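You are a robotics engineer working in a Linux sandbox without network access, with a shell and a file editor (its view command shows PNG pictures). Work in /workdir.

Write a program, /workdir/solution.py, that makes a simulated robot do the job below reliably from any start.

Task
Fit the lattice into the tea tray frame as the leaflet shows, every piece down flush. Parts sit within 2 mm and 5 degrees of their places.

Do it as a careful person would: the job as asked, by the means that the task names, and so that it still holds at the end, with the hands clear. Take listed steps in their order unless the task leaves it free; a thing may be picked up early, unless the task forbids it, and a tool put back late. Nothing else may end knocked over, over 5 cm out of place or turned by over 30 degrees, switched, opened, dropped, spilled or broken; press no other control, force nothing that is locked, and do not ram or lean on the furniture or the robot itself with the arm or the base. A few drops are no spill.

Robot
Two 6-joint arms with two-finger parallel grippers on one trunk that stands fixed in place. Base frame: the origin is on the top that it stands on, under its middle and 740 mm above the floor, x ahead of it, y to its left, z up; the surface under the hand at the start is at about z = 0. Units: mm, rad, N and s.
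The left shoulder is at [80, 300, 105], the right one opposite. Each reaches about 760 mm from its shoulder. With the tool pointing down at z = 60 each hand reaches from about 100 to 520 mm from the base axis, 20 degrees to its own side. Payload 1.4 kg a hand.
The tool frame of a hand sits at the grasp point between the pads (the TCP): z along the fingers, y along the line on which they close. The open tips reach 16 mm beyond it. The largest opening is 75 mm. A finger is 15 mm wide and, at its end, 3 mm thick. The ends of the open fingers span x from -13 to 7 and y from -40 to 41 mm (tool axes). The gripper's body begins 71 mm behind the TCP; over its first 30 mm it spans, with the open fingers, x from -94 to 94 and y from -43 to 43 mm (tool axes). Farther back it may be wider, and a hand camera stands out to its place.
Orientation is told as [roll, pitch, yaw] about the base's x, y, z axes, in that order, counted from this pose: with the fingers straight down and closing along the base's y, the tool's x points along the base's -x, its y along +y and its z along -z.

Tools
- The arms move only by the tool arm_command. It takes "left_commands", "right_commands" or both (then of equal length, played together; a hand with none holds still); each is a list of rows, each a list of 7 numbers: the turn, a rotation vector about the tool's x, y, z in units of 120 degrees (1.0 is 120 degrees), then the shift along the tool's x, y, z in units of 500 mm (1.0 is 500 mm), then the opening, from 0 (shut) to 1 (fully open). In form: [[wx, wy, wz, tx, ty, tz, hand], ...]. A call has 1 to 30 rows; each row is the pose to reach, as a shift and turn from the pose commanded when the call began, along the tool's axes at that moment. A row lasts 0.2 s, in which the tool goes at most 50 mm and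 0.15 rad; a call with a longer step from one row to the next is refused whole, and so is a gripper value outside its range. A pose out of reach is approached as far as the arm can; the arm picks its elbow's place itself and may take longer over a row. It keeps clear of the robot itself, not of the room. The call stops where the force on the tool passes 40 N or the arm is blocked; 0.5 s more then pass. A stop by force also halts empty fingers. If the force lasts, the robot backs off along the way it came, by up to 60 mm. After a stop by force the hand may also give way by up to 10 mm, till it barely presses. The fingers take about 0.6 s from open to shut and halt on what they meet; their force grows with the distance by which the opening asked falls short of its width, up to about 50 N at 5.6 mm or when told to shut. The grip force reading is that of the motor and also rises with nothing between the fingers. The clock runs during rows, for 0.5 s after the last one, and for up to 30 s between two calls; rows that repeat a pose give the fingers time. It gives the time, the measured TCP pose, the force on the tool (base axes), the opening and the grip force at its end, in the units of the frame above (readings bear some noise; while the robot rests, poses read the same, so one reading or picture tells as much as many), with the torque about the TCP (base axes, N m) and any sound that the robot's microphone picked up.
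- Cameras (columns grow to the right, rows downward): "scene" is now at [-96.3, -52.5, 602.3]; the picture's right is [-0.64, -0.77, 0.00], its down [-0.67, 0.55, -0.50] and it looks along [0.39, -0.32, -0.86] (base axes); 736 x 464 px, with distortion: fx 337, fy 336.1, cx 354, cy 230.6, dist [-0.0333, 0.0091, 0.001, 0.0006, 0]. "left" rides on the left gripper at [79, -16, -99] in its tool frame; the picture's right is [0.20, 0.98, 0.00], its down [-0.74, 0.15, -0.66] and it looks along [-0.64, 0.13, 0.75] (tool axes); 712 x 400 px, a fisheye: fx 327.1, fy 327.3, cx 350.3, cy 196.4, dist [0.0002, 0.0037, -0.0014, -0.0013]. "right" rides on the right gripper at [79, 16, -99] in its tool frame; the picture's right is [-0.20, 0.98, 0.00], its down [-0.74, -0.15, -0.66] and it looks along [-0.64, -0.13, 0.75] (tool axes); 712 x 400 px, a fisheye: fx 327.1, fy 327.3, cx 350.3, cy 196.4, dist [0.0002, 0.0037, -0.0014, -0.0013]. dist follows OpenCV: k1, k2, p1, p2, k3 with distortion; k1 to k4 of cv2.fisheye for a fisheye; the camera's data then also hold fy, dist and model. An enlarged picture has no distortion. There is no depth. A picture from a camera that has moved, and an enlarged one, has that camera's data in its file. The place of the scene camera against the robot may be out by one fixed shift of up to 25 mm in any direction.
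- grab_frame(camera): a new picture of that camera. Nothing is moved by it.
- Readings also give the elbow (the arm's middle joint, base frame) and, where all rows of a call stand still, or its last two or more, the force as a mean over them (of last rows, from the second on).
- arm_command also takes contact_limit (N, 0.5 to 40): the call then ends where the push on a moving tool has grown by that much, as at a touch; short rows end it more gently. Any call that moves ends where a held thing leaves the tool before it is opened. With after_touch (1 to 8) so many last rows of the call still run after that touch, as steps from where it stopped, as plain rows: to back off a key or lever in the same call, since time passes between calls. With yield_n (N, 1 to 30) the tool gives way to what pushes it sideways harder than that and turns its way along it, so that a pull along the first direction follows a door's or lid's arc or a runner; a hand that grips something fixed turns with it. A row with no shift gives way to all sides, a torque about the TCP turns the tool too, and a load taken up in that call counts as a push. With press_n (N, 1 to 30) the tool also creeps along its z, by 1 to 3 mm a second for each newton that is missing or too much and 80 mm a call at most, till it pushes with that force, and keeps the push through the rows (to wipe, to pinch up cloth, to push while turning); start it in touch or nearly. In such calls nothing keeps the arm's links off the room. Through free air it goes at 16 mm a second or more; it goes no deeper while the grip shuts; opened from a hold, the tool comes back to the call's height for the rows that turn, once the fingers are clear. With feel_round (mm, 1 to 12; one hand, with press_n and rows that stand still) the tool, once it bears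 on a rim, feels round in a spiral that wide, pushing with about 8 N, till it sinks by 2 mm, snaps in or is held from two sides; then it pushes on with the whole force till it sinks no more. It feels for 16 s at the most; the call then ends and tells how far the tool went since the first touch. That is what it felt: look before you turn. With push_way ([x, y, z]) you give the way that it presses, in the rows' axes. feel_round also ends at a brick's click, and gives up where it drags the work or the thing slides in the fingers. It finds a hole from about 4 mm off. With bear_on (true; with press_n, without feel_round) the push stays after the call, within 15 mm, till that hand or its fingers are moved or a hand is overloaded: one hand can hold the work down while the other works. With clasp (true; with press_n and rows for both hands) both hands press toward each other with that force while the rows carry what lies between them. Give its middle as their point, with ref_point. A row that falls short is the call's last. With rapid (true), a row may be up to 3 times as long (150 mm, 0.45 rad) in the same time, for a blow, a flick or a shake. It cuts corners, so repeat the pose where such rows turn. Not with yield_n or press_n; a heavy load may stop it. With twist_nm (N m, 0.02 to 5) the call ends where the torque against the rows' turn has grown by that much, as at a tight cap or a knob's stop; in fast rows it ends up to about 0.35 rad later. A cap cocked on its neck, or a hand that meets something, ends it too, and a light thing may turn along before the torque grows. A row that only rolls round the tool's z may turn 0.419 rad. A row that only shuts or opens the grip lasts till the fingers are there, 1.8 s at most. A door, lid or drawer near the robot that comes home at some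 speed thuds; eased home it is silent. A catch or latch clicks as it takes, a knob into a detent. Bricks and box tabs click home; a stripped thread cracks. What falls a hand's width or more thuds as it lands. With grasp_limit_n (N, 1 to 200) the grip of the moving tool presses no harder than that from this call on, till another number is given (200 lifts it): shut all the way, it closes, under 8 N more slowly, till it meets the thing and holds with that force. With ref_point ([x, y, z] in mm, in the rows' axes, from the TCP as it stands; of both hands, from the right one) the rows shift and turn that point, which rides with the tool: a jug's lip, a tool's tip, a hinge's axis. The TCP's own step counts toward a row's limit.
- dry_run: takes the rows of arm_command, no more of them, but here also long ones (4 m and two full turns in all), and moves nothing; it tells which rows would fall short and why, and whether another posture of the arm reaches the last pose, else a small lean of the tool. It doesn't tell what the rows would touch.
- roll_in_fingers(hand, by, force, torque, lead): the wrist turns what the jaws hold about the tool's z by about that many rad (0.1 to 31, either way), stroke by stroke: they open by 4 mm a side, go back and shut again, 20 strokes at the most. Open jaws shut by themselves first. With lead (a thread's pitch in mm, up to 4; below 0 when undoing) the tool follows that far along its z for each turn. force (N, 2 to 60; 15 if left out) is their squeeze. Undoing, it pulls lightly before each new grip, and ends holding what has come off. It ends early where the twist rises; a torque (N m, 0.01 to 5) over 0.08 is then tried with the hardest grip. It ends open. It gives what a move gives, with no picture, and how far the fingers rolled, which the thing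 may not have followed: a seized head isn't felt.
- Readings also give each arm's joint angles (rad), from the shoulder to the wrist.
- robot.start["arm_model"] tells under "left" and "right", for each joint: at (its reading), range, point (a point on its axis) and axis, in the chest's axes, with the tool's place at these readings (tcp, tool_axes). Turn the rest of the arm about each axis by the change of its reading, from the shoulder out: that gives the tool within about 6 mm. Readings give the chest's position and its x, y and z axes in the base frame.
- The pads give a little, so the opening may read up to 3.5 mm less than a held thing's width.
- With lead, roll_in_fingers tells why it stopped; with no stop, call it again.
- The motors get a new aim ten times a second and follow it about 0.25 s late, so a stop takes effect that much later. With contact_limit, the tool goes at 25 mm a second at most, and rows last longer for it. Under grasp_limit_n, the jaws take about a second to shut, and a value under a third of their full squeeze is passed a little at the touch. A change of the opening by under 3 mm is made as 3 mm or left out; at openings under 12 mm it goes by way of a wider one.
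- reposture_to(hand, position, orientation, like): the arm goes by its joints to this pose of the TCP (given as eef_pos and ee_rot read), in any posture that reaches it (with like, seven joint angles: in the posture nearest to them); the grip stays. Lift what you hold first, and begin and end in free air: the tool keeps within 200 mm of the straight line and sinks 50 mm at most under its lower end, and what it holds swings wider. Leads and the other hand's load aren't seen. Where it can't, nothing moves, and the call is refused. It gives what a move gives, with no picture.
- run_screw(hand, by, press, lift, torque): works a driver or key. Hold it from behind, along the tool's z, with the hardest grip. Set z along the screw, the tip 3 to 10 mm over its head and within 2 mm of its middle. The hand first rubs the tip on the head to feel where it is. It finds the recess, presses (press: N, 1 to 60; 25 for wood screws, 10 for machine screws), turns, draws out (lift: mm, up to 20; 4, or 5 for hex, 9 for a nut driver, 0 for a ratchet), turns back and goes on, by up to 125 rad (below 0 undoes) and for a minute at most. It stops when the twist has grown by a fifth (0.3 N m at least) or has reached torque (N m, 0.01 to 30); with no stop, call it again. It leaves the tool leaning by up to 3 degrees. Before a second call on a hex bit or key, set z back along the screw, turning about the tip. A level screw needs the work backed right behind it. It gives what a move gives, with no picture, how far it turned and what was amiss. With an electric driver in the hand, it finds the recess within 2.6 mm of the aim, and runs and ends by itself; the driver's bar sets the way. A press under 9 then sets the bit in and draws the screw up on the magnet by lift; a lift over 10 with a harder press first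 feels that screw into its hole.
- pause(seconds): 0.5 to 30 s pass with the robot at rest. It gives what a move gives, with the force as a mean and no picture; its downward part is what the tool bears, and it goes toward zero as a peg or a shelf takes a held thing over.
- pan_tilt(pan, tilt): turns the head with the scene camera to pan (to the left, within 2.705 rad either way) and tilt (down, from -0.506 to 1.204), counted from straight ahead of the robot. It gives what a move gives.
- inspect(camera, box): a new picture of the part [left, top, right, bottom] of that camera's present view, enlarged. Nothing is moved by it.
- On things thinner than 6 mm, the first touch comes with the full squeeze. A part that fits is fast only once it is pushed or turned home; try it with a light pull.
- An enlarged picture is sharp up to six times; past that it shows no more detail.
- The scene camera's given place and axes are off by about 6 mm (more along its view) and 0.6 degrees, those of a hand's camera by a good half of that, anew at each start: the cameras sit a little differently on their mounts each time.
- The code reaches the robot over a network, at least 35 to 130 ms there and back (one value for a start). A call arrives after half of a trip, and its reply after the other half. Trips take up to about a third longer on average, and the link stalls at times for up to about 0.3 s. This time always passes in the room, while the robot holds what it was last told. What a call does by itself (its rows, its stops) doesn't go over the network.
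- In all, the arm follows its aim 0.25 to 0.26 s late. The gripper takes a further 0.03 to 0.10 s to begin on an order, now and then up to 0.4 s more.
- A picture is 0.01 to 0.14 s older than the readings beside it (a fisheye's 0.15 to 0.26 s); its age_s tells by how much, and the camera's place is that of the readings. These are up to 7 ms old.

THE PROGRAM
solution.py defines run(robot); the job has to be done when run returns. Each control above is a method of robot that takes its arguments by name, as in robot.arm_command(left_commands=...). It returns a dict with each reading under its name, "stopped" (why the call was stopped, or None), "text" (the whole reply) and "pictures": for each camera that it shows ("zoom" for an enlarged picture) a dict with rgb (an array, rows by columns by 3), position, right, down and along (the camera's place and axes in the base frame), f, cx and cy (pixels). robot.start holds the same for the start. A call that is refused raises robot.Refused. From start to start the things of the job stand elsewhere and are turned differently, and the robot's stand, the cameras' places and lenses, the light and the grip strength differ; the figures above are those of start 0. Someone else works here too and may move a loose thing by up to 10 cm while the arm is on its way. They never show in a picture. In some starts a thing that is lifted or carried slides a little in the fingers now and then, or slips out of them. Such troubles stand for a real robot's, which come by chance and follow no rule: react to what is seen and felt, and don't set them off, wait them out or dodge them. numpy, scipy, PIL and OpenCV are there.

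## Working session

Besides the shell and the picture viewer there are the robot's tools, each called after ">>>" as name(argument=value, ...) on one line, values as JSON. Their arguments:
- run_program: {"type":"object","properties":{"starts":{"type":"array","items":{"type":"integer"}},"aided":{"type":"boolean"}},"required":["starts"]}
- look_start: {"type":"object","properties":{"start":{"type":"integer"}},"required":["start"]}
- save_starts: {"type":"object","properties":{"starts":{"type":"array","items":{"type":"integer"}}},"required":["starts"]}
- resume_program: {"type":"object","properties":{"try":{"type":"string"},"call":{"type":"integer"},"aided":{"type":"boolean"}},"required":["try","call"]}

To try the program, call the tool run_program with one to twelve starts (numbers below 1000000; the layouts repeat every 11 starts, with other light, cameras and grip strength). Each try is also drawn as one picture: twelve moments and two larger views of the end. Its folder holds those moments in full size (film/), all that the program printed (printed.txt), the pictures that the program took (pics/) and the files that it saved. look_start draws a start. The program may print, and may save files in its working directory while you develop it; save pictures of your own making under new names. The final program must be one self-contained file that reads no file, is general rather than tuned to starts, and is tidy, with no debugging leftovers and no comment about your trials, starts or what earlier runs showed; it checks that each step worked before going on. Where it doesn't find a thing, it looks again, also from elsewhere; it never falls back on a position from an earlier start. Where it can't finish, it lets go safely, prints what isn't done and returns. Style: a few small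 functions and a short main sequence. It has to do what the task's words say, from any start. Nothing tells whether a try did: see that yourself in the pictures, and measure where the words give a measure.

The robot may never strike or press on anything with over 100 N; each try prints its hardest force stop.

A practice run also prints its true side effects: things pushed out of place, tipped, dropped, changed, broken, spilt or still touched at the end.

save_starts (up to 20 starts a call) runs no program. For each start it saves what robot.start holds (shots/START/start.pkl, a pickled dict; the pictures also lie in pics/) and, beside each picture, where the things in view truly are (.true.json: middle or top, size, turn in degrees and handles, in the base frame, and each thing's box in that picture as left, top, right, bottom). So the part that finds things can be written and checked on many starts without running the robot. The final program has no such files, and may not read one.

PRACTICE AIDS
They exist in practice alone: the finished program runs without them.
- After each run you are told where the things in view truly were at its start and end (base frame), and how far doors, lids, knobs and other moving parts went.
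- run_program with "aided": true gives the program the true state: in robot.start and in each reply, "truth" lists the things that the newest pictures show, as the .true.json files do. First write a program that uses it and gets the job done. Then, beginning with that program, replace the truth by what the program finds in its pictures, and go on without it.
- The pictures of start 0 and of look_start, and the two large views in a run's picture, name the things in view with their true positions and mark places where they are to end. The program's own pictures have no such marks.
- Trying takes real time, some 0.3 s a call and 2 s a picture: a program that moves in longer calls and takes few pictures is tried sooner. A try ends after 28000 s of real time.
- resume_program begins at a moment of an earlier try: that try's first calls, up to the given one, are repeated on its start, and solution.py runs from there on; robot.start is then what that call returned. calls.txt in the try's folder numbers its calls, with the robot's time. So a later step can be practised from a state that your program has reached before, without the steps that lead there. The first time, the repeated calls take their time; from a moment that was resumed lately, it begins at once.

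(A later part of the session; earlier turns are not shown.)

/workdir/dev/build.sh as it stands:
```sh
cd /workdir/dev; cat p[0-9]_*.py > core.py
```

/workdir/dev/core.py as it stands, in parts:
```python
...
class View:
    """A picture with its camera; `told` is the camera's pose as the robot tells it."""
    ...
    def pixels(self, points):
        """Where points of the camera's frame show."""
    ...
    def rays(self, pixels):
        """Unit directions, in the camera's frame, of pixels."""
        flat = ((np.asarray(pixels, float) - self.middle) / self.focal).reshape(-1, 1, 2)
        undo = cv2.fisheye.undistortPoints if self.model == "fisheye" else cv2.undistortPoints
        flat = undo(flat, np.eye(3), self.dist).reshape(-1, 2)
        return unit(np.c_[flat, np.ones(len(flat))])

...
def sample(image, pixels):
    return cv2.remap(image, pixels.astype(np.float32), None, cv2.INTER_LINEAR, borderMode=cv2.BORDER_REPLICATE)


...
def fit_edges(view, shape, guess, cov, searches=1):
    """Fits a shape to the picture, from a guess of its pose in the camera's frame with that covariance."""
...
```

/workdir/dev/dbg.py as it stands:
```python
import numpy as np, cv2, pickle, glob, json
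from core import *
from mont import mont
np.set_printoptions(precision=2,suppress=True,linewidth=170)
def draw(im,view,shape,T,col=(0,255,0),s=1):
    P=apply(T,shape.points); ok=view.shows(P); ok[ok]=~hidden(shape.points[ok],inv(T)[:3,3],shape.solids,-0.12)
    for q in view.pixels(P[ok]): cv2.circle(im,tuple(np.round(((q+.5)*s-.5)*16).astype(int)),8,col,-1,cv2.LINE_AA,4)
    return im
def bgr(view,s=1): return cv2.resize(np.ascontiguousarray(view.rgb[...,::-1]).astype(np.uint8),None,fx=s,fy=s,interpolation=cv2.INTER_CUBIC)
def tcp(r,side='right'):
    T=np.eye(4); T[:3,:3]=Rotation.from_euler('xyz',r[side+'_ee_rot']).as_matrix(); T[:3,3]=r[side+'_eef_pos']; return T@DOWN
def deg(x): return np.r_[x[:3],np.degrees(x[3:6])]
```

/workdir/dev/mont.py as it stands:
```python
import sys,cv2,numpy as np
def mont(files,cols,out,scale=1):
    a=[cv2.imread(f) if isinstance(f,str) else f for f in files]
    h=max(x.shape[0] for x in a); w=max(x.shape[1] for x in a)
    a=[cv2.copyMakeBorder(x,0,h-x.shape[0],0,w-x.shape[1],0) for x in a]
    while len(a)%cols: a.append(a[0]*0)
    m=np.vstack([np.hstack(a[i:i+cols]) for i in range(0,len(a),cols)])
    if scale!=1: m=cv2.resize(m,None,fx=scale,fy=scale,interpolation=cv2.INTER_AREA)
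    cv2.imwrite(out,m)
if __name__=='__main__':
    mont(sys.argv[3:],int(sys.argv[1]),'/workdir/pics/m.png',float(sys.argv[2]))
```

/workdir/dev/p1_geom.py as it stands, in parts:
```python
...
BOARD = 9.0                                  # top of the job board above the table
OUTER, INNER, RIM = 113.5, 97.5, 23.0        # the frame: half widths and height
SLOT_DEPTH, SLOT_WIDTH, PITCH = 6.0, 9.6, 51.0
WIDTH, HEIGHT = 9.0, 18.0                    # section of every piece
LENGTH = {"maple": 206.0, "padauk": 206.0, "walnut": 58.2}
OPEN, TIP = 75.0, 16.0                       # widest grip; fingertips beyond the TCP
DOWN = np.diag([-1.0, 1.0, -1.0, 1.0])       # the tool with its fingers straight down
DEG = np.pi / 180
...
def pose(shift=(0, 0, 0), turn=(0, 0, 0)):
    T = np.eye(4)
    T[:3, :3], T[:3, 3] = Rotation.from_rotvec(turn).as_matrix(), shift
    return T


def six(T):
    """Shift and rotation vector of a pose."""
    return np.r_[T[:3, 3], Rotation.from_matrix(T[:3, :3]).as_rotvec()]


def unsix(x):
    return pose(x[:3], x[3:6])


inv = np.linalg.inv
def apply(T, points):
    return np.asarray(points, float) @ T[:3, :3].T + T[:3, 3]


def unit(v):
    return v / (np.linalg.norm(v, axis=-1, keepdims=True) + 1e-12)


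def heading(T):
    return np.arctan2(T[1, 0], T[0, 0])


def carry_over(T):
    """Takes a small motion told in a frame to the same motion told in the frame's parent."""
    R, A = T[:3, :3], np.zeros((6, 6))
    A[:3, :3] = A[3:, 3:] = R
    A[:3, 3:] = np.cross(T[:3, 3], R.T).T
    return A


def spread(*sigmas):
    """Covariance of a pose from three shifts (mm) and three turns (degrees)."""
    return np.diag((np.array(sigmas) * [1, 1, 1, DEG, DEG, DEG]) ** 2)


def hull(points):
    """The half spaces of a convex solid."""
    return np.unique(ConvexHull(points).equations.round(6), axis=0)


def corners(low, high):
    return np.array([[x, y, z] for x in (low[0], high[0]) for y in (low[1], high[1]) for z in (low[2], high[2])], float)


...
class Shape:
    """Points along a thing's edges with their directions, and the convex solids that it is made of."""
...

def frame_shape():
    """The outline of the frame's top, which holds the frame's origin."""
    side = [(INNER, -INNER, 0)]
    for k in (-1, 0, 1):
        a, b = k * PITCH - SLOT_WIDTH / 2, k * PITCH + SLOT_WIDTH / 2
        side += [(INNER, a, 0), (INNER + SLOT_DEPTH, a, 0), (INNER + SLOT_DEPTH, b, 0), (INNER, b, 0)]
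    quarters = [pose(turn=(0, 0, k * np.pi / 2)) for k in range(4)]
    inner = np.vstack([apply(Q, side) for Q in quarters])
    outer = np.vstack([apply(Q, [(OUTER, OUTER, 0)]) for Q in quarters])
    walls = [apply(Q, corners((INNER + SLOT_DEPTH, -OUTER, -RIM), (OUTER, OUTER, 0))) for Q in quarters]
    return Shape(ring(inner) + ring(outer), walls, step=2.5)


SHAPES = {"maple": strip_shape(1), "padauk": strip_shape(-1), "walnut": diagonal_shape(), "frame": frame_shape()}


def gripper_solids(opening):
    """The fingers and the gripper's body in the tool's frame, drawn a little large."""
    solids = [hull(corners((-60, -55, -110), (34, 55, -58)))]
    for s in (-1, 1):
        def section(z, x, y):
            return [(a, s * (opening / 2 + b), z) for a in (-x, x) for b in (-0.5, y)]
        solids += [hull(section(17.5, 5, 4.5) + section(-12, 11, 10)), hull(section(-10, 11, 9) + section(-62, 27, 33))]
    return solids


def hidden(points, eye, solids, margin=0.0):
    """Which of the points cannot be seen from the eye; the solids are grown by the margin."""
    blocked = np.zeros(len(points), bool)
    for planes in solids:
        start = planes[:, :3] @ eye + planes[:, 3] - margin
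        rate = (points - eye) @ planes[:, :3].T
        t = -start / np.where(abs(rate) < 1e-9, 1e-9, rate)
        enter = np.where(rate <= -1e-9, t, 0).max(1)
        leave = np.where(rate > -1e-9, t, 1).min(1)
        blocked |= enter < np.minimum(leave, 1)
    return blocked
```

```bash
cd /workdir
python3 - <<'E'
import re
s=open('/workdir/dev/p1_geom.py').read()
a=s.index('def gripper_solids'); b=s.index('def hidden')
s=s[:a]+'''FINGER = [(TIP, -6, 3), (0, -15, 6.5), (-10, -25, 9), (-40, -60, 21), (-62, -92, 24)]    # z, rear edge's x, thickness


def gripper_parts(opening):
    """Corner points of the convex parts of the fingers and the gripper's body, in the tool's frame."""
    parts = [corners((-94, -46, -110), (12, 46, -62))]
    for side in (-1, 1):
        cuts = [[(x, side * (opening / 2 + y), z) for x in (rear, 7 - min(z, 0) / 20) for y in (0, thick)]
                for z, rear, thick in FINGER]
        parts += [np.array(a + b) for a, b in zip(cuts, cuts[1:])]
    return parts


'''+s[b:]
open('/workdir/dev/p1_geom.py','w').write(s)
E
cat > dev/p3_arm.py <<'E'


# ---------------------------------------------------------------- the arm

class Stuck(Exception):
    """A step cannot be done."""


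def between(A, B, f):
    T = A @ pose(turn=f * six(inv(A) @ B)[3:])
    T[:3, 3] = A[:3, 3] + f * (B[:3, 3] - A[:3, 3])
    return T


def lifted(T, by):
    return pose((0, 0, by)) @ T


def tool_at(place, yaw, pitch=0.0):
    """The tool pointing down; a pitch above zero raises the camera's side."""
    return pose(place, (0, 0, yaw)) @ DOWN @ pose(turn=(0, pitch, 0))


class Arm:
    """The right arm. Its poses are true ones: the readings are corrected by the errors that calibrate() finds."""

    SAFE = 85.0                              # height of the TCP from which a held piece clears everything
    # joint offsets (6), sag of the joints (4), height and lean of the stand (3), place of the camera on the hand (6)
    DOUBT = np.r_[np.full(6, 2.5 * DEG), np.full(4, 1.2 * DEG), 3, DEG, DEG, np.full(3, 4.0), np.full(3, 0.4 * DEG)]

    def __init__(self, robot):
        self.robot, self.state = robot, robot.start
        model, used = robot.start["arm_model"]["right"], [0, 1, 3, 4, 5, 6]
        self.used, self.zero, self.range = used, np.array(model["at"])[used], np.array(model["range"])[used]
        self.axes = unit(np.array(model["axis"])[used])
        self.pivots = np.array(model["point"])[used] + robot.start["chest position"]
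        self.base = self.pivots[0, :2]
        self.home = self.told()
        self.mount = inv(self.home) @ View(robot.start["pictures"]["right"]).told
        self.errors = np.zeros(len(self.DOUBT))
        self.aim, self.opening = self.home, OPEN

    # kinematics

    def told(self):
        turn = Rotation.from_euler("xyz", self.state["right_ee_rot"]).as_rotvec()
        return pose(self.state["right_eef_pos"], turn) @ DOWN

    def joints(self):
        return np.array(self.state["right_joint angles"])[self.used]

    def width(self):
        return self.state["right_grip_width"]

    def chain(self, q):
        """The tool's pose at these joint angles, and each joint's axis and pivot."""
        R, p, axes, pivots = np.eye(3), np.zeros(3), [], []
        for turn, axis, pivot in zip(Rotation.from_rotvec(self.axes * (q - self.zero)[:, None]).as_matrix(), self.axes, self.pivots):
            axes.append(R @ axis)
            pivots.append(R @ pivot + p)
            R = R @ turn
            p = pivots[-1] - R @ pivot
        return np.block([[R, p[:, None]], [np.eye(4)[3:]]]) @ self.home, np.array(axes), np.array(pivots)

    def true_pose(self, q, errors):
        T, axes, pivots = self.chain(q)
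        levers = (np.cross(apply(T, (-30, 0, -80)) - pivots, (0, 0, -1)) * axes).sum(1) / 300
        bent = q + errors[:6] + np.r_[0, errors[6:10], 0] * levers
        return pose((0, 0, errors[10]), (errors[11], errors[12], 0)) @ self.chain(bent)[0]

    def remainder(self):
        """What the pose reading has beyond the rounded joint readings."""
        return inv(self.chain(self.joints())[0]) @ self.told()

    def hand(self):
        return self.true_pose(self.joints(), self.errors) @ self.remainder()

    def camera_on_hand(self, errors=None):
        return unsix((self.errors if errors is None else errors)[13:]) @ self.mount

    def solve(self, target):
        """Joint angles that bring the tool to the target, and how far they stay inside their ranges."""
        out = apply(target, (-44, 0, -120))[:2] - self.base
        bearing, yaw = np.arctan2(out[1], out[0]), np.arctan2(-target[0, 1], target[1, 1])
        q = np.array([bearing, 0.3, 1.6, 1.2, np.pi / 2, (bearing - yaw + np.pi) % (2 * np.pi) - np.pi])
        for _ in range(25):
            T, (_, axes, pivots) = self.true_pose(q, self.errors), self.chain(q)
            miss = np.r_[(target - T)[:3, 3] / 200, six(target @ inv(T))[3:]]
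            if abs(miss).max() < 1e-4:
                return q, min((q - self.range[:, 0]).min(), (self.range[:, 1] - q).min())
            J = np.c_[np.cross(axes, T[:3, 3] - pivots) / 200, axes].T
            step = np.linalg.solve(J.T @ J + 1e-4 * np.eye(6), J.T @ miss)
            q = q + step * min(1, 0.5 / abs(step).max())
        return q, -1.0

    def reading_for(self, target):
        rest = self.remainder()
        return self.chain(self.solve(target @ inv(rest))[0])[0] @ rest

    # moves

    def rows(self, readings):
        steps = [six(inv(self.aim) @ T) for T in readings]
        return [[*(x[3:] / (120 * DEG)).tolist(), *(x[:3] / 500).tolist(), float(self.opening / OPEN)] for x in steps]

    def play(self, readings, stride=40.0, hold=0, **options):
        """Leads the aim through these readings, at most a stride a row. Tells whether nothing stopped it."""
        path, last = [], self.aim
        for T in readings:
            x = six(inv(last) @ T)
            n = int(max(np.linalg.norm(x[:3]) / stride, np.linalg.norm(x[3:]) / 0.13)) + 1
            path += [between(last, T, (k + 1) / n) for k in range(n)]
            last = T
        path += [last] * hold
        for part in np.array_split(np.array(path), (len(path) - 1) // 22 + 1):
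            self.state = self.robot.arm_command(right_commands=self.rows(part), **options)
            self.aim = part[-1]
            if self.state["stopped"] or "right hand out of reach" in self.state["text"]:
                self.aim = self.told()
                return False
        return True

    def lead(self, *targets, **options):
        """Leads the aim through these poses, whatever the tool touches and however far it trails."""
        return self.play([self.reading_for(T) for T in targets], **options)

    def settle(self, target, within=0.8, tries=3, stride=40.0):
        """Goes straight to a pose in free air and corrects what the soft joints leave short."""
        for _ in range(tries):
            miss = six(inv(self.hand()) @ target)
            if np.linalg.norm(miss[:3]) < within and np.linalg.norm(miss[3:]) < within / 100:
                break
            self.aim = self.told()
            if not self.lead(target, stride=stride, hold=1):
                return False
        return True

    def grip(self, opening, **options):
        self.opening = float(np.clip(opening, 0, OPEN))
        self.play([self.aim], hold=2, **options)

    def way_out(self, T):
        """Poses that lead from T up to the safe height and away from the arm's foot."""
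        out = T[:2, 3] - self.base
        clear = pose((*unit(out) * max(0, 215 - np.linalg.norm(out)), max(0, self.SAFE - T[2, 3]))) @ T
        return [lifted(T, np.clip(self.SAFE - 15 - T[2, 3], 0, None)), clear]

    def route(self, target):
        """Readings that lead up, round the arm's foot and down to the target."""
        leave, arrive = self.way_out(self.hand()), self.way_out(target)[::-1]
        (qa, _), (qb, _) = self.solve(leave[-1]), self.solve(arrive[0])
        path = [self.reading_for(T) for T in leave + arrive + [target]]
        n = int(abs(qb - qa).max() / 0.11) + 1
        across = [self.chain(qa + (qb - qa) * k / n)[0] for k in range(1, n)]
        for k, T in enumerate(across, 1):
            T[2, 3] = np.interp(k, (0, n), (path[1][2, 3], path[2][2, 3]))
        path = path[:2] + across + path[2:]
        return [T for T, before in zip(path, [self.told()] + path) if abs(T - before).max() > 0.02] or path[-1:]

    def travel(self, target, within=1.5):
        self.aim = self.told()
        return self.play(self.route(target), hold=1) and self.settle(target, within, tries=2)

    def reaches(self, *targets):
        """Whether the arm can come in to the first of these poses and go on through the others."""
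        if any(self.solve(T)[1] < 0.03 for T in targets):
            return False
        if min(np.linalg.norm(T[:2, 3] - self.base) for T in targets) > 215:
            return True
        path = self.route(targets[0]) + [self.reading_for(T) for T in targets[1:]]
        self.aim = self.told()
        keep = path[:-6][::len(path) // 20 + 1] + path[-6:]
        return "every row is in reach" in self.robot.dry_run(right_commands=self.rows(keep))["text"]

    # the hand's camera

    def look(self):
        view = View(self.robot.grab_frame(camera="right")["pictures"]["right"])
        view.joints, view.rest, view.opening = self.joints(), self.remainder(), self.width()
        return self.place_view(view)

    def place_view(self, view):
        """Gives a view its true camera pose and the fingers that stand in it."""
        on_hand = self.camera_on_hand()
        view.camera = self.true_pose(view.joints, self.errors) @ view.rest @ on_hand
        view.hand = inv(on_hand)
        view.covers = [(view.hand, [hull(p) for p in gripper_parts(view.opening + 1)], 1.2 if self.errors.any() else 6)]
        return view

    def calibrate(self, sightings, tips, frame):
        """Finds the arm's errors and the frame's pose from fits of the frame and the fingertips' place in the camera."""
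        def frame_at(x):
            return pose((x[-3], x[-2], BOARD + RIM), (0, 0, x[-1]))

        def misses(x):
            on_hand = self.camera_on_hand(x[:-3])
            out = [x[:-3] / self.DOUBT]
            if tips is not None:
                out.append((apply(on_hand, tips) - FINGERTIPS) / 0.3)
            for view, fit in sightings:
                hand = self.true_pose(view.joints, x[:-3]) @ view.rest
                A = carry_over(inv(frame) @ hand)
                root = np.linalg.cholesky(fit.cov + A @ spread(0.5, 0.5, 0.5, 0.2, 0.2, 0.2) @ A.T)
                out.append(np.linalg.solve(root, six(inv(hand @ on_hand @ fit.T) @ frame_at(x))))
            return np.concatenate(out)

        start = np.r_[self.errors, frame[:2, 3], heading(frame)]
        x = least_squares(misses, start, x_scale=np.r_[self.DOUBT, 5, 5, DEG], loss="soft_l1", f_scale=2, max_nfev=12).x
        self.errors = x[:-3]
        return frame_at(x)


FINGERTIPS = np.array([6.5, 0, 15.5])        # midway between the fingers' corners nearest to the camera, in the tool's frame
TIP_SPAN = 3.6                               # how much farther apart than the pads those corners are


def fingertips(view):
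    """Midway between the fingers' front corners, in the camera's frame, from a picture with a pale ground behind them."""
    half, found = (view.opening + TIP_SPAN) / 2, []
    for side in (-1, 1):
        at, ahead = view.pixels(apply(view.hand, FINGERTIPS + [(0, side * half, 0), (0, side * half, 1)]))
        grid = at + np.stack(np.meshgrid(*[np.arange(-28, 28, 0.25)] * 2), -1)
        red = sample(view.rgb, grid)[..., 0]
        low, high = np.percentile(red, (2, 60))
        count, labels, stats, _ = cv2.connectedComponentsWithStats((red < (low + high) / 2).astype(np.uint8))
        if count < 2 or high < 1.6 * low:
            return None
        finger = grid[labels == 1 + stats[1:, cv2.CC_STAT_AREA].argmax()]
        reach = finger @ unit(ahead - at)
        end = finger[reach > reach.max() - 1.5].mean(0)
        found.append(view.rays([end])[0])
    apart = view.hand[:3, 1] * 2 * half
    depths, miss = np.linalg.lstsq(np.c_[-found[0], found[1]], apart, rcond=None)[:2]
    middle = depths @ np.array(found) / 2
    return middle if miss[0] < 4 and np.linalg.norm(middle - apply(view.hand, FINGERTIPS)) < 14 else None
E
cat > dev/t6.py <<'E'
from dbg import *
import core
class R: pass
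for run,s in (('004_start1',1),('005_start1',1),('006_start2',2),('006_start3',3),('006_start4',4),('006_start5',5),('006_start6',6)):
    rb=R(); rb.start=pickle.load(open(f'/workdir/shots/{s}/start.pkl','rb')); arm=Arm(rb)
    log=pickle.load(open(f'/workdir/runs/{run}/log.pkl','rb')); S=[]; tips=[]; W=pose((320,-300,32))
    for l in log:
        if l[0]=='cmd': arm.state=l[3]
        if l[0]!='pic': continue
        rb.grab_frame=lambda camera:l[1]; v=arm.look()
        H=arm.hand(); A=carry_over(inv(W)@H)
        if abs(H[1,3]+300)<30 and H[0,3]<330: 
            t=fingertips(v)
            if t is not None: tips.append(np.r_[apply(arm.mount,t),v.opening])
        f=fit_edges(v,SHAPES['frame'],inv(v.camera)@W,A@spread(5,5,5,2,2,3)@A.T,2)
        if f.share>0.9: S.append((v,f))
    tips=np.array(tips); print(run,len(S)); print(tips if run<'006' else (np.median(tips,0),tips.std(0),len(tips)))
    if run>'006':
        import time;t=time.time(); F=arm.calibrate(S,None,W); print('  ',F[:3,3],'tips by tray calibration',apply(unsix(arm.errors[13:]),np.median(tips,0)[:3]),round(time.time()-t,1))
E
sh dev/build.sh; cd dev; python3 t6.py
```

```text
004_start1 13
[[ 9.59 -0.35 14.12 75.  ]
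 [ 9.4  -0.45 13.28 75.  ]
 [ 8.54 -0.28 13.91 75.  ]
 [ 8.49 -0.25 13.93 75.  ]
 [ 8.51 -0.3  13.89 75.  ]
 [ 8.56 -0.28 13.85 75.  ]
 [ 8.54 -0.26 13.91 75.  ]
 [ 8.64 -0.24 13.81 75.  ]
 [ 7.61 -0.63 15.56  9.2 ]]
005_start1 8
[]
006_start2 18
(array([10.3 , -3.72, 15.48, 75.  ]), array([0.1 , 0.02, 0.13, 0.  ]), 9)
   [ 321.74 -305.43   32.  ] tips by tray calibration [ 4.03 -0.16 16.14] 1.2
006_start3 17
(array([ 1.97,  1.71, 17.77, 74.9 ]), array([0.74, 0.58, 1.31, 0.  ]), 10)
   [ 322.63 -297.45   32.  ] tips by tray calibration [ 4.24  0.06 15.99] 1.1
006_start4 17
(array([ 3.71, -3.01, 17.74, 74.9 ]), array([0.73, 0.53, 1.05, 0.  ]), 10)
   [ 321.95 -297.15   32.  ] tips by tray calibration [ 4.33  0.33 14.52] 1.2
006_start5 18
(array([11.74,  3.46, 11.72, 74.9 ]), array([0.07, 0.04, 0.13, 0.  ]), 10)
   [ 322.23 -296.42   32.  ] tips by tray calibration [ 4.37  0.28 16.12] 1.1
006_start6 15
(array([11.41, -2.29, 12.75, 74.9 ]), array([2.13, 1.76, 3.42, 0.  ]), 10)
   [ 330.94 -299.02   32.  ] tips by tray calibration [ 4.28 -0.37 14.63] 1.0
```

```bash
cd /workdir; python3 - <<'E'
s=open('/workdir/dev/p3_arm.py').read()
s=s.replace('np.array([6.5, 0, 15.5])','np.array([4.5, 0, 15.4])').replace('TIP_SPAN = 3.6','TIP_SPAN = 3.4')
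open('/workdir/dev/p3_arm.py','w').write(s)
s=open('/workdir/dev/p1_geom.py').read()
a=s.index('def frame_shape'); b=s.index('SHAPES =')
s=s[:a]+'''def frame_shape(strips=()):
    """The edges in the plane of the frame's top, which holds its origin, with strips at these poses in it."""
    gap, edges, walls = SLOT_WIDTH / 2, [], []
    stops = [-INNER] + [k * PITCH + s * gap for k in (-1, 0, 1) for s in (-1, 1)] + [INNER]
    spans = list(zip(stops[::2], stops[1::2]))
    for quarter in range(4):
        Q = pose(turn=(0, 0, quarter * np.pi / 2))
        side = [[(OUTER, -OUTER, 0), (OUTER, OUTER, 0)]] + [[(INNER, a, 0), (INNER, b, 0)] for a, b in spans]
        for y in (-PITCH, 0, PITCH):
            if not any(abs(apply(inv(T) @ Q, (INNER, y, 0))[1]) < 1 for T in strips):
                slot = [(INNER + x, y + s * gap, 0) for x, s in ((0, -1), (SLOT_DEPTH, -1), (SLOT_DEPTH, 1), (0, 1))]
                side += list(zip(slot, slot[1:]))
        edges += list(apply(Q, side))
        walls.append(apply(Q, corners((INNER + SLOT_DEPTH, -OUTER, -RIM), (OUTER, OUTER, 0))))
    for T in strips:
        edges += list(apply(T, [[(x, s * WIDTH / 2, HEIGHT / 2) for x in span] for span in spans for s in (-1, 1)]))
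    return Shape(edges, walls, step=2.5)


'''+s[b:]
s=s.replace("FINGER = [(TIP, -6, 3)","FINGER = [(TIP, -7, 3)").replace("7 - min(z, 0) / 20","6 - z / 16")
open('/workdir/dev/p1_geom.py','w').write(s)
E
cat > dev/exp.py <<'E'
import sys,time; from dbg import *
def log(*a): print(*[np.round(x,2) if isinstance(x,(np.ndarray,float)) else x for x in a],flush=True)
def places():
    out=[('maple',pose((k*PITCH,0,-9),(0,0,np.pi/2))) for k in (1,0,-1)]+[('padauk',pose((0,k*PITCH,-9))) for k in (1,0,-1)]
    for sx in (1,-1):
        for i,j in ((1.5,.5),(1.5,-.5),(.5,1.5),(.5,-1.5)):
            out.append(('walnut',pose((sx*i*PITCH,j*PITCH,-9),(0,0,-sx*np.sign(j)*np.pi/4))))
    return out
class X:
    def __init__(s,robot):
        sys.stdout=open('out.txt','w'); s.robot=robot; s.arm=Arm(robot); s.frame=pose((320,-300,32)); s.shape=SHAPES['frame']; s.strips=[]; s.n=0
    def save(s,v,*items):
        im=bgr(v,2)
        for sh,T in items: draw(im,v,sh,T,s=2)
        cv2.imwrite(f'd{s.n:03d}.jpg',im); s.n+=1
    def see_frame(s,v,sig=(2,2,2,.7,.7,.7),n=1):
        A=carry_over(inv(s.frame)@v.camera@v.hand)
        return fit_edges(v,s.shape,inv(v.camera)@s.frame,A@spread(*sig)@A.T,n)
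    def calibrate(s):
        a=s.arm; S=[]; tips=[]
        for p,y,pt in (((-30,0,100),0,0),((0,0,60),-1.5,0),((-40,120,90),-.6,0),((0,0,70),0,.4),((-40,-130,90),.6,0),((0,0,70),0,-.4),((0,0,60),1.5,0)):
            a.travel(tool_at(s.frame[:3,3]+p,y,pt),within=5); v=a.look(); f=s.see_frame(v,(5,5,5,2,2,3),2); t=fingertips(v)
            if f.share>.85: S.append((v,f))
            if t is not None and p[1]==0: tips.append(t)
        s.frame=a.calibrate(S,np.median(tips,0),s.frame); log('cal',len(S),len(tips),s.frame[:3,3],a.errors[:10]/DEG,a.errors[13:16]); s.off=s.frame@inv(pose((320,-300,32)))
    def pick(s,kind,T):
        a=s.arm; off=25.5 if kind!='walnut' else 0
        G=lambda T:T@pose((-off,0,9-10+TIP))@DOWN
        a.opening=28
        a.travel(pose((0,0,35))@G(T)@pose((15,0,0))); v=a.look()
        f=fit_edges(v,SHAPES[kind],inv(v.camera)@T,spread(4,4,1.5,1,1,2),1); s.save(v,(SHAPES[kind],f.T)); T2=v.camera@f.T
        log('hover',kind,s.n-1,f.share,deg(six(inv(T)@T2))); T=T2
        a.settle(lifted(G(T),14),1.5); a.settle(G(T),.8,2,stride=15); a.grip(0); log('w',a.width(),a.state['right_finger_force'])
        x=six(inv(DOWN)@inv(a.hand())@T); log('grasp',deg(x)); x[[1,3,5]]=0; s.held=DOWN@unsix(x); s.kind=kind
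    def measure(s,place,tag=''):
        a=s.arm; v=a.look(); sh=SHAPES[s.kind]
        h=fit_edges(v,sh,v.hand@s.held,spread(2,.7,1.5,.7,1.5,.5),1); s.held=inv(v.hand)@h.T
        v.covers.append((h.T,sh.solids,1.5)); f=s.see_frame(v); v.covers.pop()
        s.save(v,(sh,h.T),(s.shape,f.T)); s.frame=v.camera@f.T
        e=six(inv(place)@inv(f.T)@h.T)
        log(tag,s.n-1,'err',deg(e),'held',deg(six(inv(DOWN)@s.held)),'sh',h.share,f.share,'fr',s.frame[:3,3],'F',a.state['right_force'])
        return e
    def target(s,place,z): return s.frame@place@pose((0,0,z))@inv(s.held)
    def put(s,place):
        a=s.arm
        a.travel(s.target(place,26))
        for i in range(4):
            e=s.measure(place,'align')
            if i and abs(e[:2]).max()<.5 and abs(e[5])*LENGTH[s.kind]/2<.4: break
            a.settle(s.target(place,21),.4,2)
        for k,z in enumerate((10,0)):
            a.lead(s.target(place,z),stride=4,hold=1); e=s.measure(place,f'down{z}')
            if e[2]>z+4:
                T=s.target(place,e[2]-4)
                a.lead(*[T@pose((r*np.cos(t),r*np.sin(t),0)) for r,t in zip(np.linspace(1.5,3,16),np.arange(16)*np.pi/3)],T,hold=1); e=s.measure(place,'wiggle')
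                if k: a.lead(s.target(place,z),stride=4,hold=1); e=s.measure(place,f'down{z}')
        a.grip(16); a.lead(lifted(a.hand(),45),stride=20)
        if s.kind!='walnut': s.strips.append(place); s.shape=frame_shape(s.strips)
E
cat > solution.py <<'E'
import sys,time; sys.path.insert(0,'/workdir/dev')
from exp import *
def run(robot):
    x=X(robot); t0=time.time(); x.calibrate()
    src=[(280,-50),(280,-5),(360,40,2),(280,-550),(280,-595),(280,-640),(295,-140),(295,-95),(295,-460),(205,-505)]
    for (kind,place),p in zip(places(),src):
        x.pick(kind,x.off@pose((p[0],p[1],18),(0,0,p[2]*DEG if len(p)>2 else 0))); x.put(place); log('t',time.time()-t0)
    x.arm.travel(tool_at((290,-300,120),0)); x.save(x.arm.look())
E
sh dev/build.sh
```

```text
(no output)
```

>>> run_program(starts=[3])

```text
start 3: the program ran to its end; ended at 360 s after 287 calls; force stops 0; side effects: none; picture: runs/010_start3/film.png
truly, at the start (base frame, mm): tea tray frame middle [320.0, -300.0, 21.0], turned -90.0 degrees; maple lattice strip middle [360.0, 40.0, 18.0], turned -178.0 degrees; maple lattice strip middle [280.0, -5.0, 18.0], turned 0.0 degrees; maple lattice strip middle [280.0, -50.0, 18.0], turned 0.0 degrees; padauk lattice strip middle [280.0, -550.0, 18.0], turned 0.0 degrees; padauk lattice strip middle [280.0, -595.0, 18.0], turned 0.0 degrees; padauk lattice strip middle [280.0, -640.0, 18.0], turned 0.0 degrees; walnut diagonal middle [91.0, -83.0, 9.0], turned 132.0 degrees; walnut diagonal middle [205.0, -505.0, 18.0], turned 0.0 degrees; walnut diagonal middle [169.0, -469.0, 18.0], turned 179.0 degrees; walnut diagonal middle [295.0, -95.0, 18.0], turned 0.0 degrees; walnut diagonal middle [295.0, -140.0, 18.0], turned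 0.0 degrees; walnut diagonal middle [287.0, -684.0, 18.0], turned 12.0 degrees; walnut diagonal middle [295.0, -460.0, 18.0], turned 0.0 degrees; mdf backing board middle [430.0, 250.0, 9.0], turned -90.0 degrees; lattice tray job board middle [320.0, -300.0, 5.0], turned -90.0 degrees
truly, at the end (base frame, mm): tea tray frame middle [320.0, -302.0, 21.0], turned -90.0 degrees; maple lattice strip middle [268.0, -301.0, 23.0], turned -90.0 degrees; maple lattice strip middle [314.0, -302.0, 37.0], turned 90.0 degrees; maple lattice strip middle [371.0, -302.0, 23.0], turned 90.0 degrees; padauk lattice strip middle [320.0, -251.0, 40.0], turned 0.0 degrees; padauk lattice strip middle [320.0, -302.0, 40.0], turned 0.0 degrees; padauk lattice strip middle [320.0, -353.0, 40.0], turned 0.0 degrees; walnut diagonal middle [91.0, -83.0, 9.0], turned 132.0 degrees; walnut diagonal middle [158.0, -406.0, 16.0], turned -159.0 degrees; walnut diagonal middle [348.0, -381.0, 41.0], turned 44.0 degrees; walnut diagonal middle [169.0, -469.0, 18.0], turned 179.0 degrees; walnut diagonal middle [396.0, -328.0, 23.0], turned 44.0 degrees; walnut diagonal middle [396.0, -277.0, 23.0], turned -45.0 degrees; walnut diagonal middle [287.0, -684.0, 18.0], turned 12.0 degrees; walnut diagonal middle [345.0, -225.0, 23.0], turned -45.0 degrees; mdf backing board middle [430.0, 250.0, 9.0], turned -90.0 degrees
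```

```bash
cd /workdir; cat runs/010_start3/out.txt | tr -s ' ' | cut -c1-170
```

```text
cal 7 4 [ 322.03 -296.04 32. ] [ 0.14 -0.32 0.96 -1.56 -0.31 3.53 0.77 -0.57 1.68 0.02] [ 2.18 -1.59 -1.91]
hover maple 0 0.62 [ 0.65 -0.7 0.39 0.64 0.02 0.12]
w 8.0 57.8
grasp [ 26.03 0.72 -14.46 0.06 -0.22 0.07]
align 1 err [ 1.13 0.8 24.77 -0.15 0.56 0.27] held [ 26.16 0.12 -14.49 -0.17 0.27 0.09] sh 0.87 1.0 fr [ 322.4 -296.93 32.2 ] F [0.3, 0.2, -0.7]
align 2 err [-0.03 0.31 20.61 -0.25 0.1 0.22] held [ 26.23 0.11 -14.67 -0.27 0.35 0.09] sh 0.85 1.0 fr [ 322.21 -296.78 32.05] F [1.0, -0.1, 0.6]
down10 3 err [-0.29 0.05 11.04 -0.21 0.09 0.06] held [ 26.19 0.1 -14.57 -0.27 0.38 0.05] sh 0.9 1.0 fr [ 322.2 -296.87 32.1 ] F [-0.7, 0.4, 0.0]
down0 4 err [-0.49 -0.08 1.07 0.01 0.06 0.05] held [ 26.13 0.05 -14.4 -0.17 0.34 0.01] sh 0.89 1.0 fr [ 322.34 -296.71 32.12] F [0.2, 0.6, 0.7]
t 30.66
hover maple 5 0.62 [ 0.67 -0.35 0.75 0.69 -0.07 0.18]
w 8.0 57.6
grasp [ 25.9 0.56 -14.03 0.27 -0.29 0.08]
align 6 err [ 0.13 0.31 24.99 -0.17 0.26 -0.07] held [ 26.1 0.04 -13.76 -0.49 -0.05 -0.09] sh 0.85 1.0 fr [ 322.36 -296.82 32.06] F [1.5, 0.5, -0.2]
align 7 err [-0.14 0.55 20.85 0.08 0.08 -0.03] held [ 25.89 0.09 -13.59 -0.69 0.13 -0.07] sh 0.83 1.0 fr [ 322.41 -296.63 31.95] F [-1.4, 0.3, -0.4]
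align 8 err [-0.08 -0.97 21.48 -0.09 0.15 0.01] held [ 25.9 0.1 -13.68 -0.74 0.22 -0.05] sh 0.85 1.0 fr [ 322.31 -296.46 32.17] F [-1.7, -0.2, -0.6]
align 9 err [ 0.66 1.76 19.56 0.15 -0.08 0.06] held [ 25.91 0.08 -13.7 -0.73 0.24 -0.06] sh 0.85 1.0 fr [ 322.53 -296.74 32.17] F [1.5, 0.4, 0.5]
down10 10 err [-1.36 -2.25 18.21 -0.65 0.23 0.06] held [ 25.84 0.08 -13.59 -0.68 0.33 -0.07] sh 0.85 1.0 fr [ 322.5 -296.53 31.84] F [1.0, 0.2, 4.5]
wiggle 11 err [-1.62 -2.76 18.12 -0.76 0.33 -0.3 ] held [ 25.83 0.1 -13.66 -0.6 0.39 -0.04] sh 0.87 1.0 fr [ 322.32 -296.28 32.01] F [-1.4, 0.0, 2.8]
down0 12 err [-1.61 -2.83 17.95 -1.23 0.37 -0.32] held [ 25.89 0.09 -13.75 -0.52 0.41 -0.04] sh 0.87 1.0 fr [ 322.68 -296.21 31.47] F [-0.9, 0.6, 12.5]
wiggle 13 err [-1.59 -2.85 18.02 -0.95 0.38 -0.37] held [ 25.86 0.09 -13.75 -0.54 0.43 -0.03] sh 0.88 1.0 fr [ 322.41 -296.44 32.05] F [-0.3, 0.6, 2.0]
down0 14 err [-1.59 -2.97 17.89 -1.17 0.43 -0.35] held [ 25.9 0.1 -13.81 -0.52 0.45 -0.02] sh 0.88 1.0 fr [ 322.66 -296.31 31.36] F [0.6, -0.4, 12.5]
t 62.85
hover maple 15 0.62 [ 0.28 -0.19 -0.01 0.87 -0.01 -0.16]
w 8.0 57.7
grasp [ 25.43 -0.14 -15.5 -0.18 -0.01 0.14]
align 16 err [ 0.68 0.52 24.89 -0. 0.23 0.17] held [ 26.19 0.02 -15.4 -0.39 0.25 -0.07] sh 0.85 0.86 fr [ 322.62 -296.92 31.92] F [0.3, 0.1, 0.7]
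align 17 err [-0.99 0.32 20.43 0.04 0.12 -0.03] held [ 26.08 0.02 -15.4 -0.62 0.41 -0.07] sh 0.89 0.86 fr [ 322.53 -295.94 32.06] F [-1.1, 0.2, 0.2]
align 18 err [ 0.14 0.45 20.28 0.01 -0.06 0.01] held [ 26.09 -0. -15.36 -0.67 0.4 -0.06] sh 0.88 0.86 fr [ 322.64 -295.94 31.83] F [2.4, 0.6, 0.3]
down10 19 err [-0.08 -1.26 17.86 -0.47 0.21 0.07] held [ 25.91 0.02 -15.17 -0.65 0.62 -0.07] sh 0.88 0.87 fr [ 322.82 -296.38 31.6 ] F [1.6, 1.0, 8.2]
wiggle 20 err [-0.25 -1.34 17.76 -0.69 0.27 0.02] held [ 25.96 0.04 -15.2 -0.5 0.5 0.02] sh 0.89 0.87 fr [ 322.76 -296.51 31.86] F [-1.2, -0.3, 5.3]
down0 21 err [-0.29 -1.41 17.66 -1.13 0.25 0.01] held [ 25.98 0.06 -15.19 -0.45 0.43 0.02] sh 0.89 0.87 fr [ 323.07 -296.29 31.23] F [-2.4, 0.9, 16.4]
wiggle 22 err [-1.35 -1.52 17.76 -0.73 0.32 0.03] held [ 25.95 0.07 -15.14 -0.41 0.38 0.03] sh 0.89 0.87 fr [ 322.82 -295.77 31.61] F [-1.7, -0.4, 5.4]
down0 23 err [-1.41 -1.67 17.76 -0.79 0.34 0.01] held [ 25.95 0.07 -15.07 -0.43 0.32 0.04] sh 0.9 0.86 fr [ 323.13 -295.71 31.2 ] F [-0.3, 1.0, 16.5]
t 97.64
hover padauk 24 0.74 [ 0.53 0.37 -0.09 -0.31 -0.29 -0.04]
w 8.0 57.8
grasp [ 25.32 0.08 -14.27 0.26 -0.12 0.05]
align 25 err [ 0.66 0.49 24.72 0.26 1.04 0.5 ] held [ 26.08 0.2 -13.98 0.15 0.56 0.24] sh 0.84 0.82 fr [ 322.88 -295.7 31.77] F [-0.9, -0.4, -0.8]
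align 26 err [ 0.41 0.15 20.58 0.01 0.25 -0.17] held [ 26.14 0.23 -13.98 0.19 0.55 0.24] sh 0.8 0.83 fr [ 322.99 -295.64 31.85] F [2.0, 0.5, 1.4]
down10 27 err [ 0.2 0.2 20.19 0.11 -0.33 -0.18] held [ 25.94 0.24 -14.07 0.21 0.53 0.23] sh 0.82 0.83 fr [ 323.24 -295.51 31.47] F [3.6, -0.2, 8.3]
wiggle 28 err [ 0. 0.37 20.33 -0.34 -0.45 -0.12] held [ 25.74 0.2 -14.1 0.2 0.47 0.17] sh 0.8 0.82 fr [ 323.18 -296.12 31.64] F [0.8, 1.4, 4.1]
down0 29 err [-0.11 0.34 19.78 -0.31 -1.24 0.07] held [ 25.73 0.12 -14.18 0.1 0.21 0.09] sh 0.78 0.83 fr [ 323.2 -296.12 31. ] F [2.5, 0.6, 16.3]
wiggle 30 err [ 0. 0.34 20.08 -0.25 -0.64 -0. ] held [ 25.79 0.08 -14.19 0.05 0.13 0.06] sh 0.84 0.82 fr [ 323.31 -295.97 31.72] F [1.4, -0.2, 4.3]
down0 31 err [-0.18 0.34 19.54 -0.2 -1.19 0.11] held [ 25.72 0.07 -14.28 -0. 0.05 0.02] sh 0.84 0.82 fr [ 323.33 -296. 31.13] F [1.7, 0.4, 14.6]
t 127.12
hover padauk 32 0.75 [ 0.83 0.37 -0.16 -0.24 -0.31 0.05]
w 8.0 58.3
grasp [ 24.27 -0.62 -14.05 -0.19 -0.18 0.03]
align 33 err [ 1.44 0.49 26.57 0.2 0.23 -0.08] held [ 24.7 -0. -13.97 -0.08 0.1 0.04] sh 0.84 0.72 fr [ 323.15 -296.12 31.85] F [-3.0, -0.5, 2.5]
align 34 err [ 1.15 0.6 26.65 0.04 -0.68 -0.12] held [ 24.63 0.02 -13.94 -0.15 0.22 0.03] sh 0.84 0.73 fr [ 323.14 -296.7 31.54] F [0.9, -0.4, 10.1]
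align 35 err [ 0.99 0.52 26.52 -0.03 -0.5 -0.01] held [ 24.54 0.01 -13.9 -0.18 0.31 0.01] sh 0.82 0.74 fr [ 323.12 -296.81 31.11] F [-1.3, 0.7, 17.2]
align 36 err [ 1.14 0.36 26.25 0.21 -0.6 0.02] held [ 25.12 0.03 -13.61 -0.02 0.33 -0.1 ] sh 0.88 0.73 fr [ 322.71 -297.21 30.18] F [1.0, 0.9, 23.7]
down10 37 err [-1.57 -0.05 13.1 0.1 0.04 -0.46] held [ 24.21 -0.09 -13.84 -0.1 -0.32 -0.59] sh 0.69 0.72 fr [ 323.18 -297.32 31.03] F [2.7, 0.6, 20.5]
down0 38 err [-1.93 -0.36 12.95 0.08 -0.43 -0.59] held [ 23.78 -0.26 -13.97 -0.13 -0.66 -0.71] sh 0.7 0.72 fr [ 320.98 -297.45 27.56] F [0.3, 0.7, 26.5]
wiggle 39 err [-2.22 -0.47 12.28 -0.03 0.23 -0.54] held [ 23.78 -0.3 -14.17 -0.29 -0.96 -0.77] sh 0.73 0.72 fr [ 322.55 -296.85 30.42] F [1.6, 0.2, 24.1]
down0 40 err [-2.21 -0.54 12.09 -0.15 -0.01 -0.58] held [ 23.74 -0.37 -14.31 -0.42 -1.22 -0.8 ] sh 0.73 0.73 fr [ 321.06 -297.1 27.96] F [0.0, 0.2, 26.7]
t 161.61
hover padauk 41 0.83 [ 0.83 0.78 0.39 -0.24 -0.03 -0.06]
w 8.0 57.8
grasp [ 25.51 -0.47 -12.96 0.17 0.05 0.02]
align 42 err [-1.29 -0.35 21.21 -0.14 1.1 -0.35] held [ 25.84 0.19 -13.05 0.06 0.2 0.1 ] sh 0.87 0.64 fr [ 321.83 -295.7 32. ] F [2.8, -0.7, -0.3]
align 43 err [-0.85 -0.13 21.3 0.1 -0.01 0.07] held [ 25.77 0.19 -13.21 0.17 0.05 0.14] sh 0.84 0.64 fr [ 322.53 -296.01 32.03] F [0.7, -0.4, -0.9]
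align 44 err [-0.44 -0.32 20.96 0.26 -0.18 0.08] held [ 25.83 0.16 -13.35 0.24 -0.14 0.14] sh 0.89 0.6 fr [ 322.49 -295.84 32.07] F [-1.2, -1.0, -0.4]
down10 45 err [-0.24 -0.37 17.57 0.23 -0.49 0. ] held [ 25.93 0.12 -13.4 0.25 -0.25 0.12] sh 0.89 0.57 fr [ 322.77 -295.44 31.69] F [1.1, -0.6, 7.0]
wiggle 46 err [ 0.36 -0.26 17.45 -0.31 -0.18 0.16] held [ 26. 0.1 -13.47 0.33 -0.37 0.12] sh 0.89 0.59 fr [ 322.74 -295.86 32.01] F [0.4, 0.0, 2.5]
down0 47 err [ 0.62 -0.29 17.14 -0.39 -0.98 0.15] held [ 26.09 0.09 -13.49 0.36 -0.49 0.11] sh 0.9 0.59 fr [ 322.88 -295.41 31.45] F [-1.0, -0.4, 10.6]
wiggle 48 err [ 0.46 -0.27 17.58 -0.66 -0.36 0.04] held [ 25.89 0.07 -13.46 0.31 -0.45 0.06] sh 0.88 0.6 fr [ 323.04 -295.65 32.16] F [-0.7, -0.5, 2.4]
down0 49 err [ 0.48 -0.32 17.02 -0.71 -0.56 0.04] held [ 25.9 0.05 -13.48 0.29 -0.45 0.03] sh 0.88 0.61 fr [ 323. -296.92 31.32] F [3.1, 0.6, 12.3]
t 193.8
hover walnut 50 0.79 [ 0.76 -0.32 0.3 -0.75 -0. 0.03]
w 8.0 58.2
grasp [ 0.49 0.94 -13.29 0.22 -0.2 -0.02]
align 51 err [-0.36 -0.38 24.68 0.16 -0.18 0.03] held [ 0.12 0.06 -13.12 0.15 -0.13 -0.01] sh 0.75 0.56 fr [ 322.76 -296.44 32.04] F [0.1, 0.9, 0.7]
align 52 err [ 0.13 0. 20.67 0.16 -0.16 -0.05] held [ 0.15 0.05 -13.17 0.2 -0.18 -0.01] sh 0.68 0.55 fr [ 322.94 -296.62 32.02] F [-1.7, 0.5, -0.2]
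down10 53 err [-0.21 -0.25 10.77 0.21 -0.37 -0.12] held [ 0.13 0.02 -13.24 0.3 -0.41 0. ] sh 0.5 0.51 fr [ 322.74 -296.27 31.75] F [-0.8, 0.1, 1.3]
down0 54 err [-3.25 -0.41 0.35 0.17 -0.19 -0.13] held [ -2.89 -0.13 -13.66 0.45 -0.46 -0.01] sh 0.22 0.5 fr [ 322.9 -295.99 31.81] F [0.3, 0.1, 1.5]
t 210.7
hover walnut 55 0.69 [ 0.29 -0.08 0.05 -0.64 0.06 0.37]
w 8.0 57.9
grasp [ -1.33 -0.16 -14.9 -0.27 0.29 -0.07]
align 56 err [ 2.18 0.57 25.59 0.07 0.4 0.29] held [ -0.38 0.19 -14.44 0.11 0.79 0.11] sh 0.7 0.55 fr [ 322.17 -297.81 32.08] F [0.6, 0.7, 1.1]
align 57 err [-0.15 0.28 20.24 0.23 0.18 -0.1 ] held [ -0.38 0.21 -14.34 0.18 0.77 0.17] sh 0.62 0.56 fr [ 322.21 -297.37 32.41] F [1.3, 0.5, 0.5]
down10 58 err [ 1.42 -0.12 13.32 -0.17 0.26 -0.23] held [ 0.81 0.21 -14.23 0.08 1.16 0.05] sh 0.53 0.55 fr [ 322.26 -297.46 31.95] F [0.9, 0.1, 0.9]
down0 59 err [ 3.86 0.63 2.18 -0.22 0.44 -0.18] held [ 3.69 0.82 -13.77 0.09 1.52 -0.1 ] sh 0.29 0.51 fr [ 321.93 -297.63 31.97] F [0.6, 0.7, 0.4]
t 227.7
hover walnut 60 0.57 [ 0.27 0.27 0.26 -0.62 -0. 0.08]
w 8.0 58.0
grasp [ 0.06 0.06 -15.07 -0.01 -0.06 -0.07]
align 61 err [-0.2 -1.04 24.32 -0.15 0.46 -0.28] held [ 0.2 0.19 -14.92 0.28 0.21 0.04] sh 0.6 0.44 fr [ 322.12 -297.3 32.01] F [-0.7, 0.3, -1.4]
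align 62 err [-0.14 -0.26 21.02 -0.01 -0.01 -0.04] held [ 0.09 0.19 -14.77 0.35 0.04 0.09] sh 0.62 0.44 fr [ 322.19 -296.94 31.85] F [0.7, -1.0, 1.1]
down10 63 err [ 1.29 -0.49 12.32 0.33 0.27 0.05] held [ 1.8 0.25 -14.25 0.51 0.41 0.17] sh 0.52 0.43 fr [ 322.16 -297.18 31.92] F [-0.7, 0.1, 0.3]
down0 64 err [ 0.95 0.38 1.73 1.35 1.27 -0.16] held [ 2.68 0.82 -14.41 0.51 0.31 0.04] sh 0.29 0.35 fr [ 322.35 -296.95 34.96] F [0.0, 0.6, 1.0]
t 244.11
hover walnut 65 0.66 [ 0.23 0.24 -0.14 -0.14 -0.02 -0.27]
w 8.0 58.0
grasp [ -0.29 0.85 -15.35 0.32 -0.09 0.51]
align 66 err [ 2.56 1.83 26.14 -0.94 -0.15 0.33] held [ 0.44 -0.04 -15.08 -0.16 0.02 0.05] sh 0.51 0.34 fr [ 322.16 -298.68 35.26] F [0.0, 0.2, 0.0]
align 67 err [-1.22 0.01 21.48 -0.85 0.49 0.2 ] held [ -0.22 0.13 -15.38 -0.45 -0.01 0.05] sh 0.51 0.34 fr [ 321.98 -298.48 34.77] F [-0.5, 0.5, 1.2]
align 68 err [ 1.2 0.34 19.24 0.36 -0.29 0.08] held [ 0.29 0.07 -14.91 -0.58 0.23 0.13] sh 0.64 0.34 fr [ 322.22 -299.33 36.26] F [-0.6, -0.7, -1.2]
align 69 err [-0.5 0.8 18.78 0.71 0.02 -0.1 ] held [ -0.68 0.24 -15.67 -0.53 0.04 0.03] sh 0.49 0.35 fr [ 322.35 -299.68 37.17] F [-0.2, 0.1, -0.7]
down10 70 err [ 1.19 -1.54 13.97 -0.91 -0.23 -0.22] held [ 0.4 0.15 -15. -0.65 0.37 0.22] sh 0.54 0.34 fr [ 322.37 -299.13 36.85] F [0.5, -0.1, 0.0]
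down0 71 err [ 1.15 -1.33 10.54 -1.02 -0.71 0.26] held [ 0.43 0.19 -14.93 -0.68 0.16 0.32] sh 0.48 0.35 fr [ 322.66 -299.65 36.43] F [2.6, 0.0, 6.5]
wiggle 72 err [ 1.05 -1.9 10.59 -0.54 -0.33 0.09] held [ 0.35 0.22 -14.95 -0.53 0.3 0.36] sh 0.58 0.34 fr [ 322.4 -299.92 36.82] F [0.8, 0.6, 1.9]
down0 73 err [ 0.92 -1.77 10.75 -0.67 -0.44 0.11] held [ 0.49 0.21 -14.96 -0.55 0.04 0.41] sh 0.52 0.34 fr [ 322.45 -300.17 36.48] F [3.4, -0.6, 6.5]
t 272.87
```

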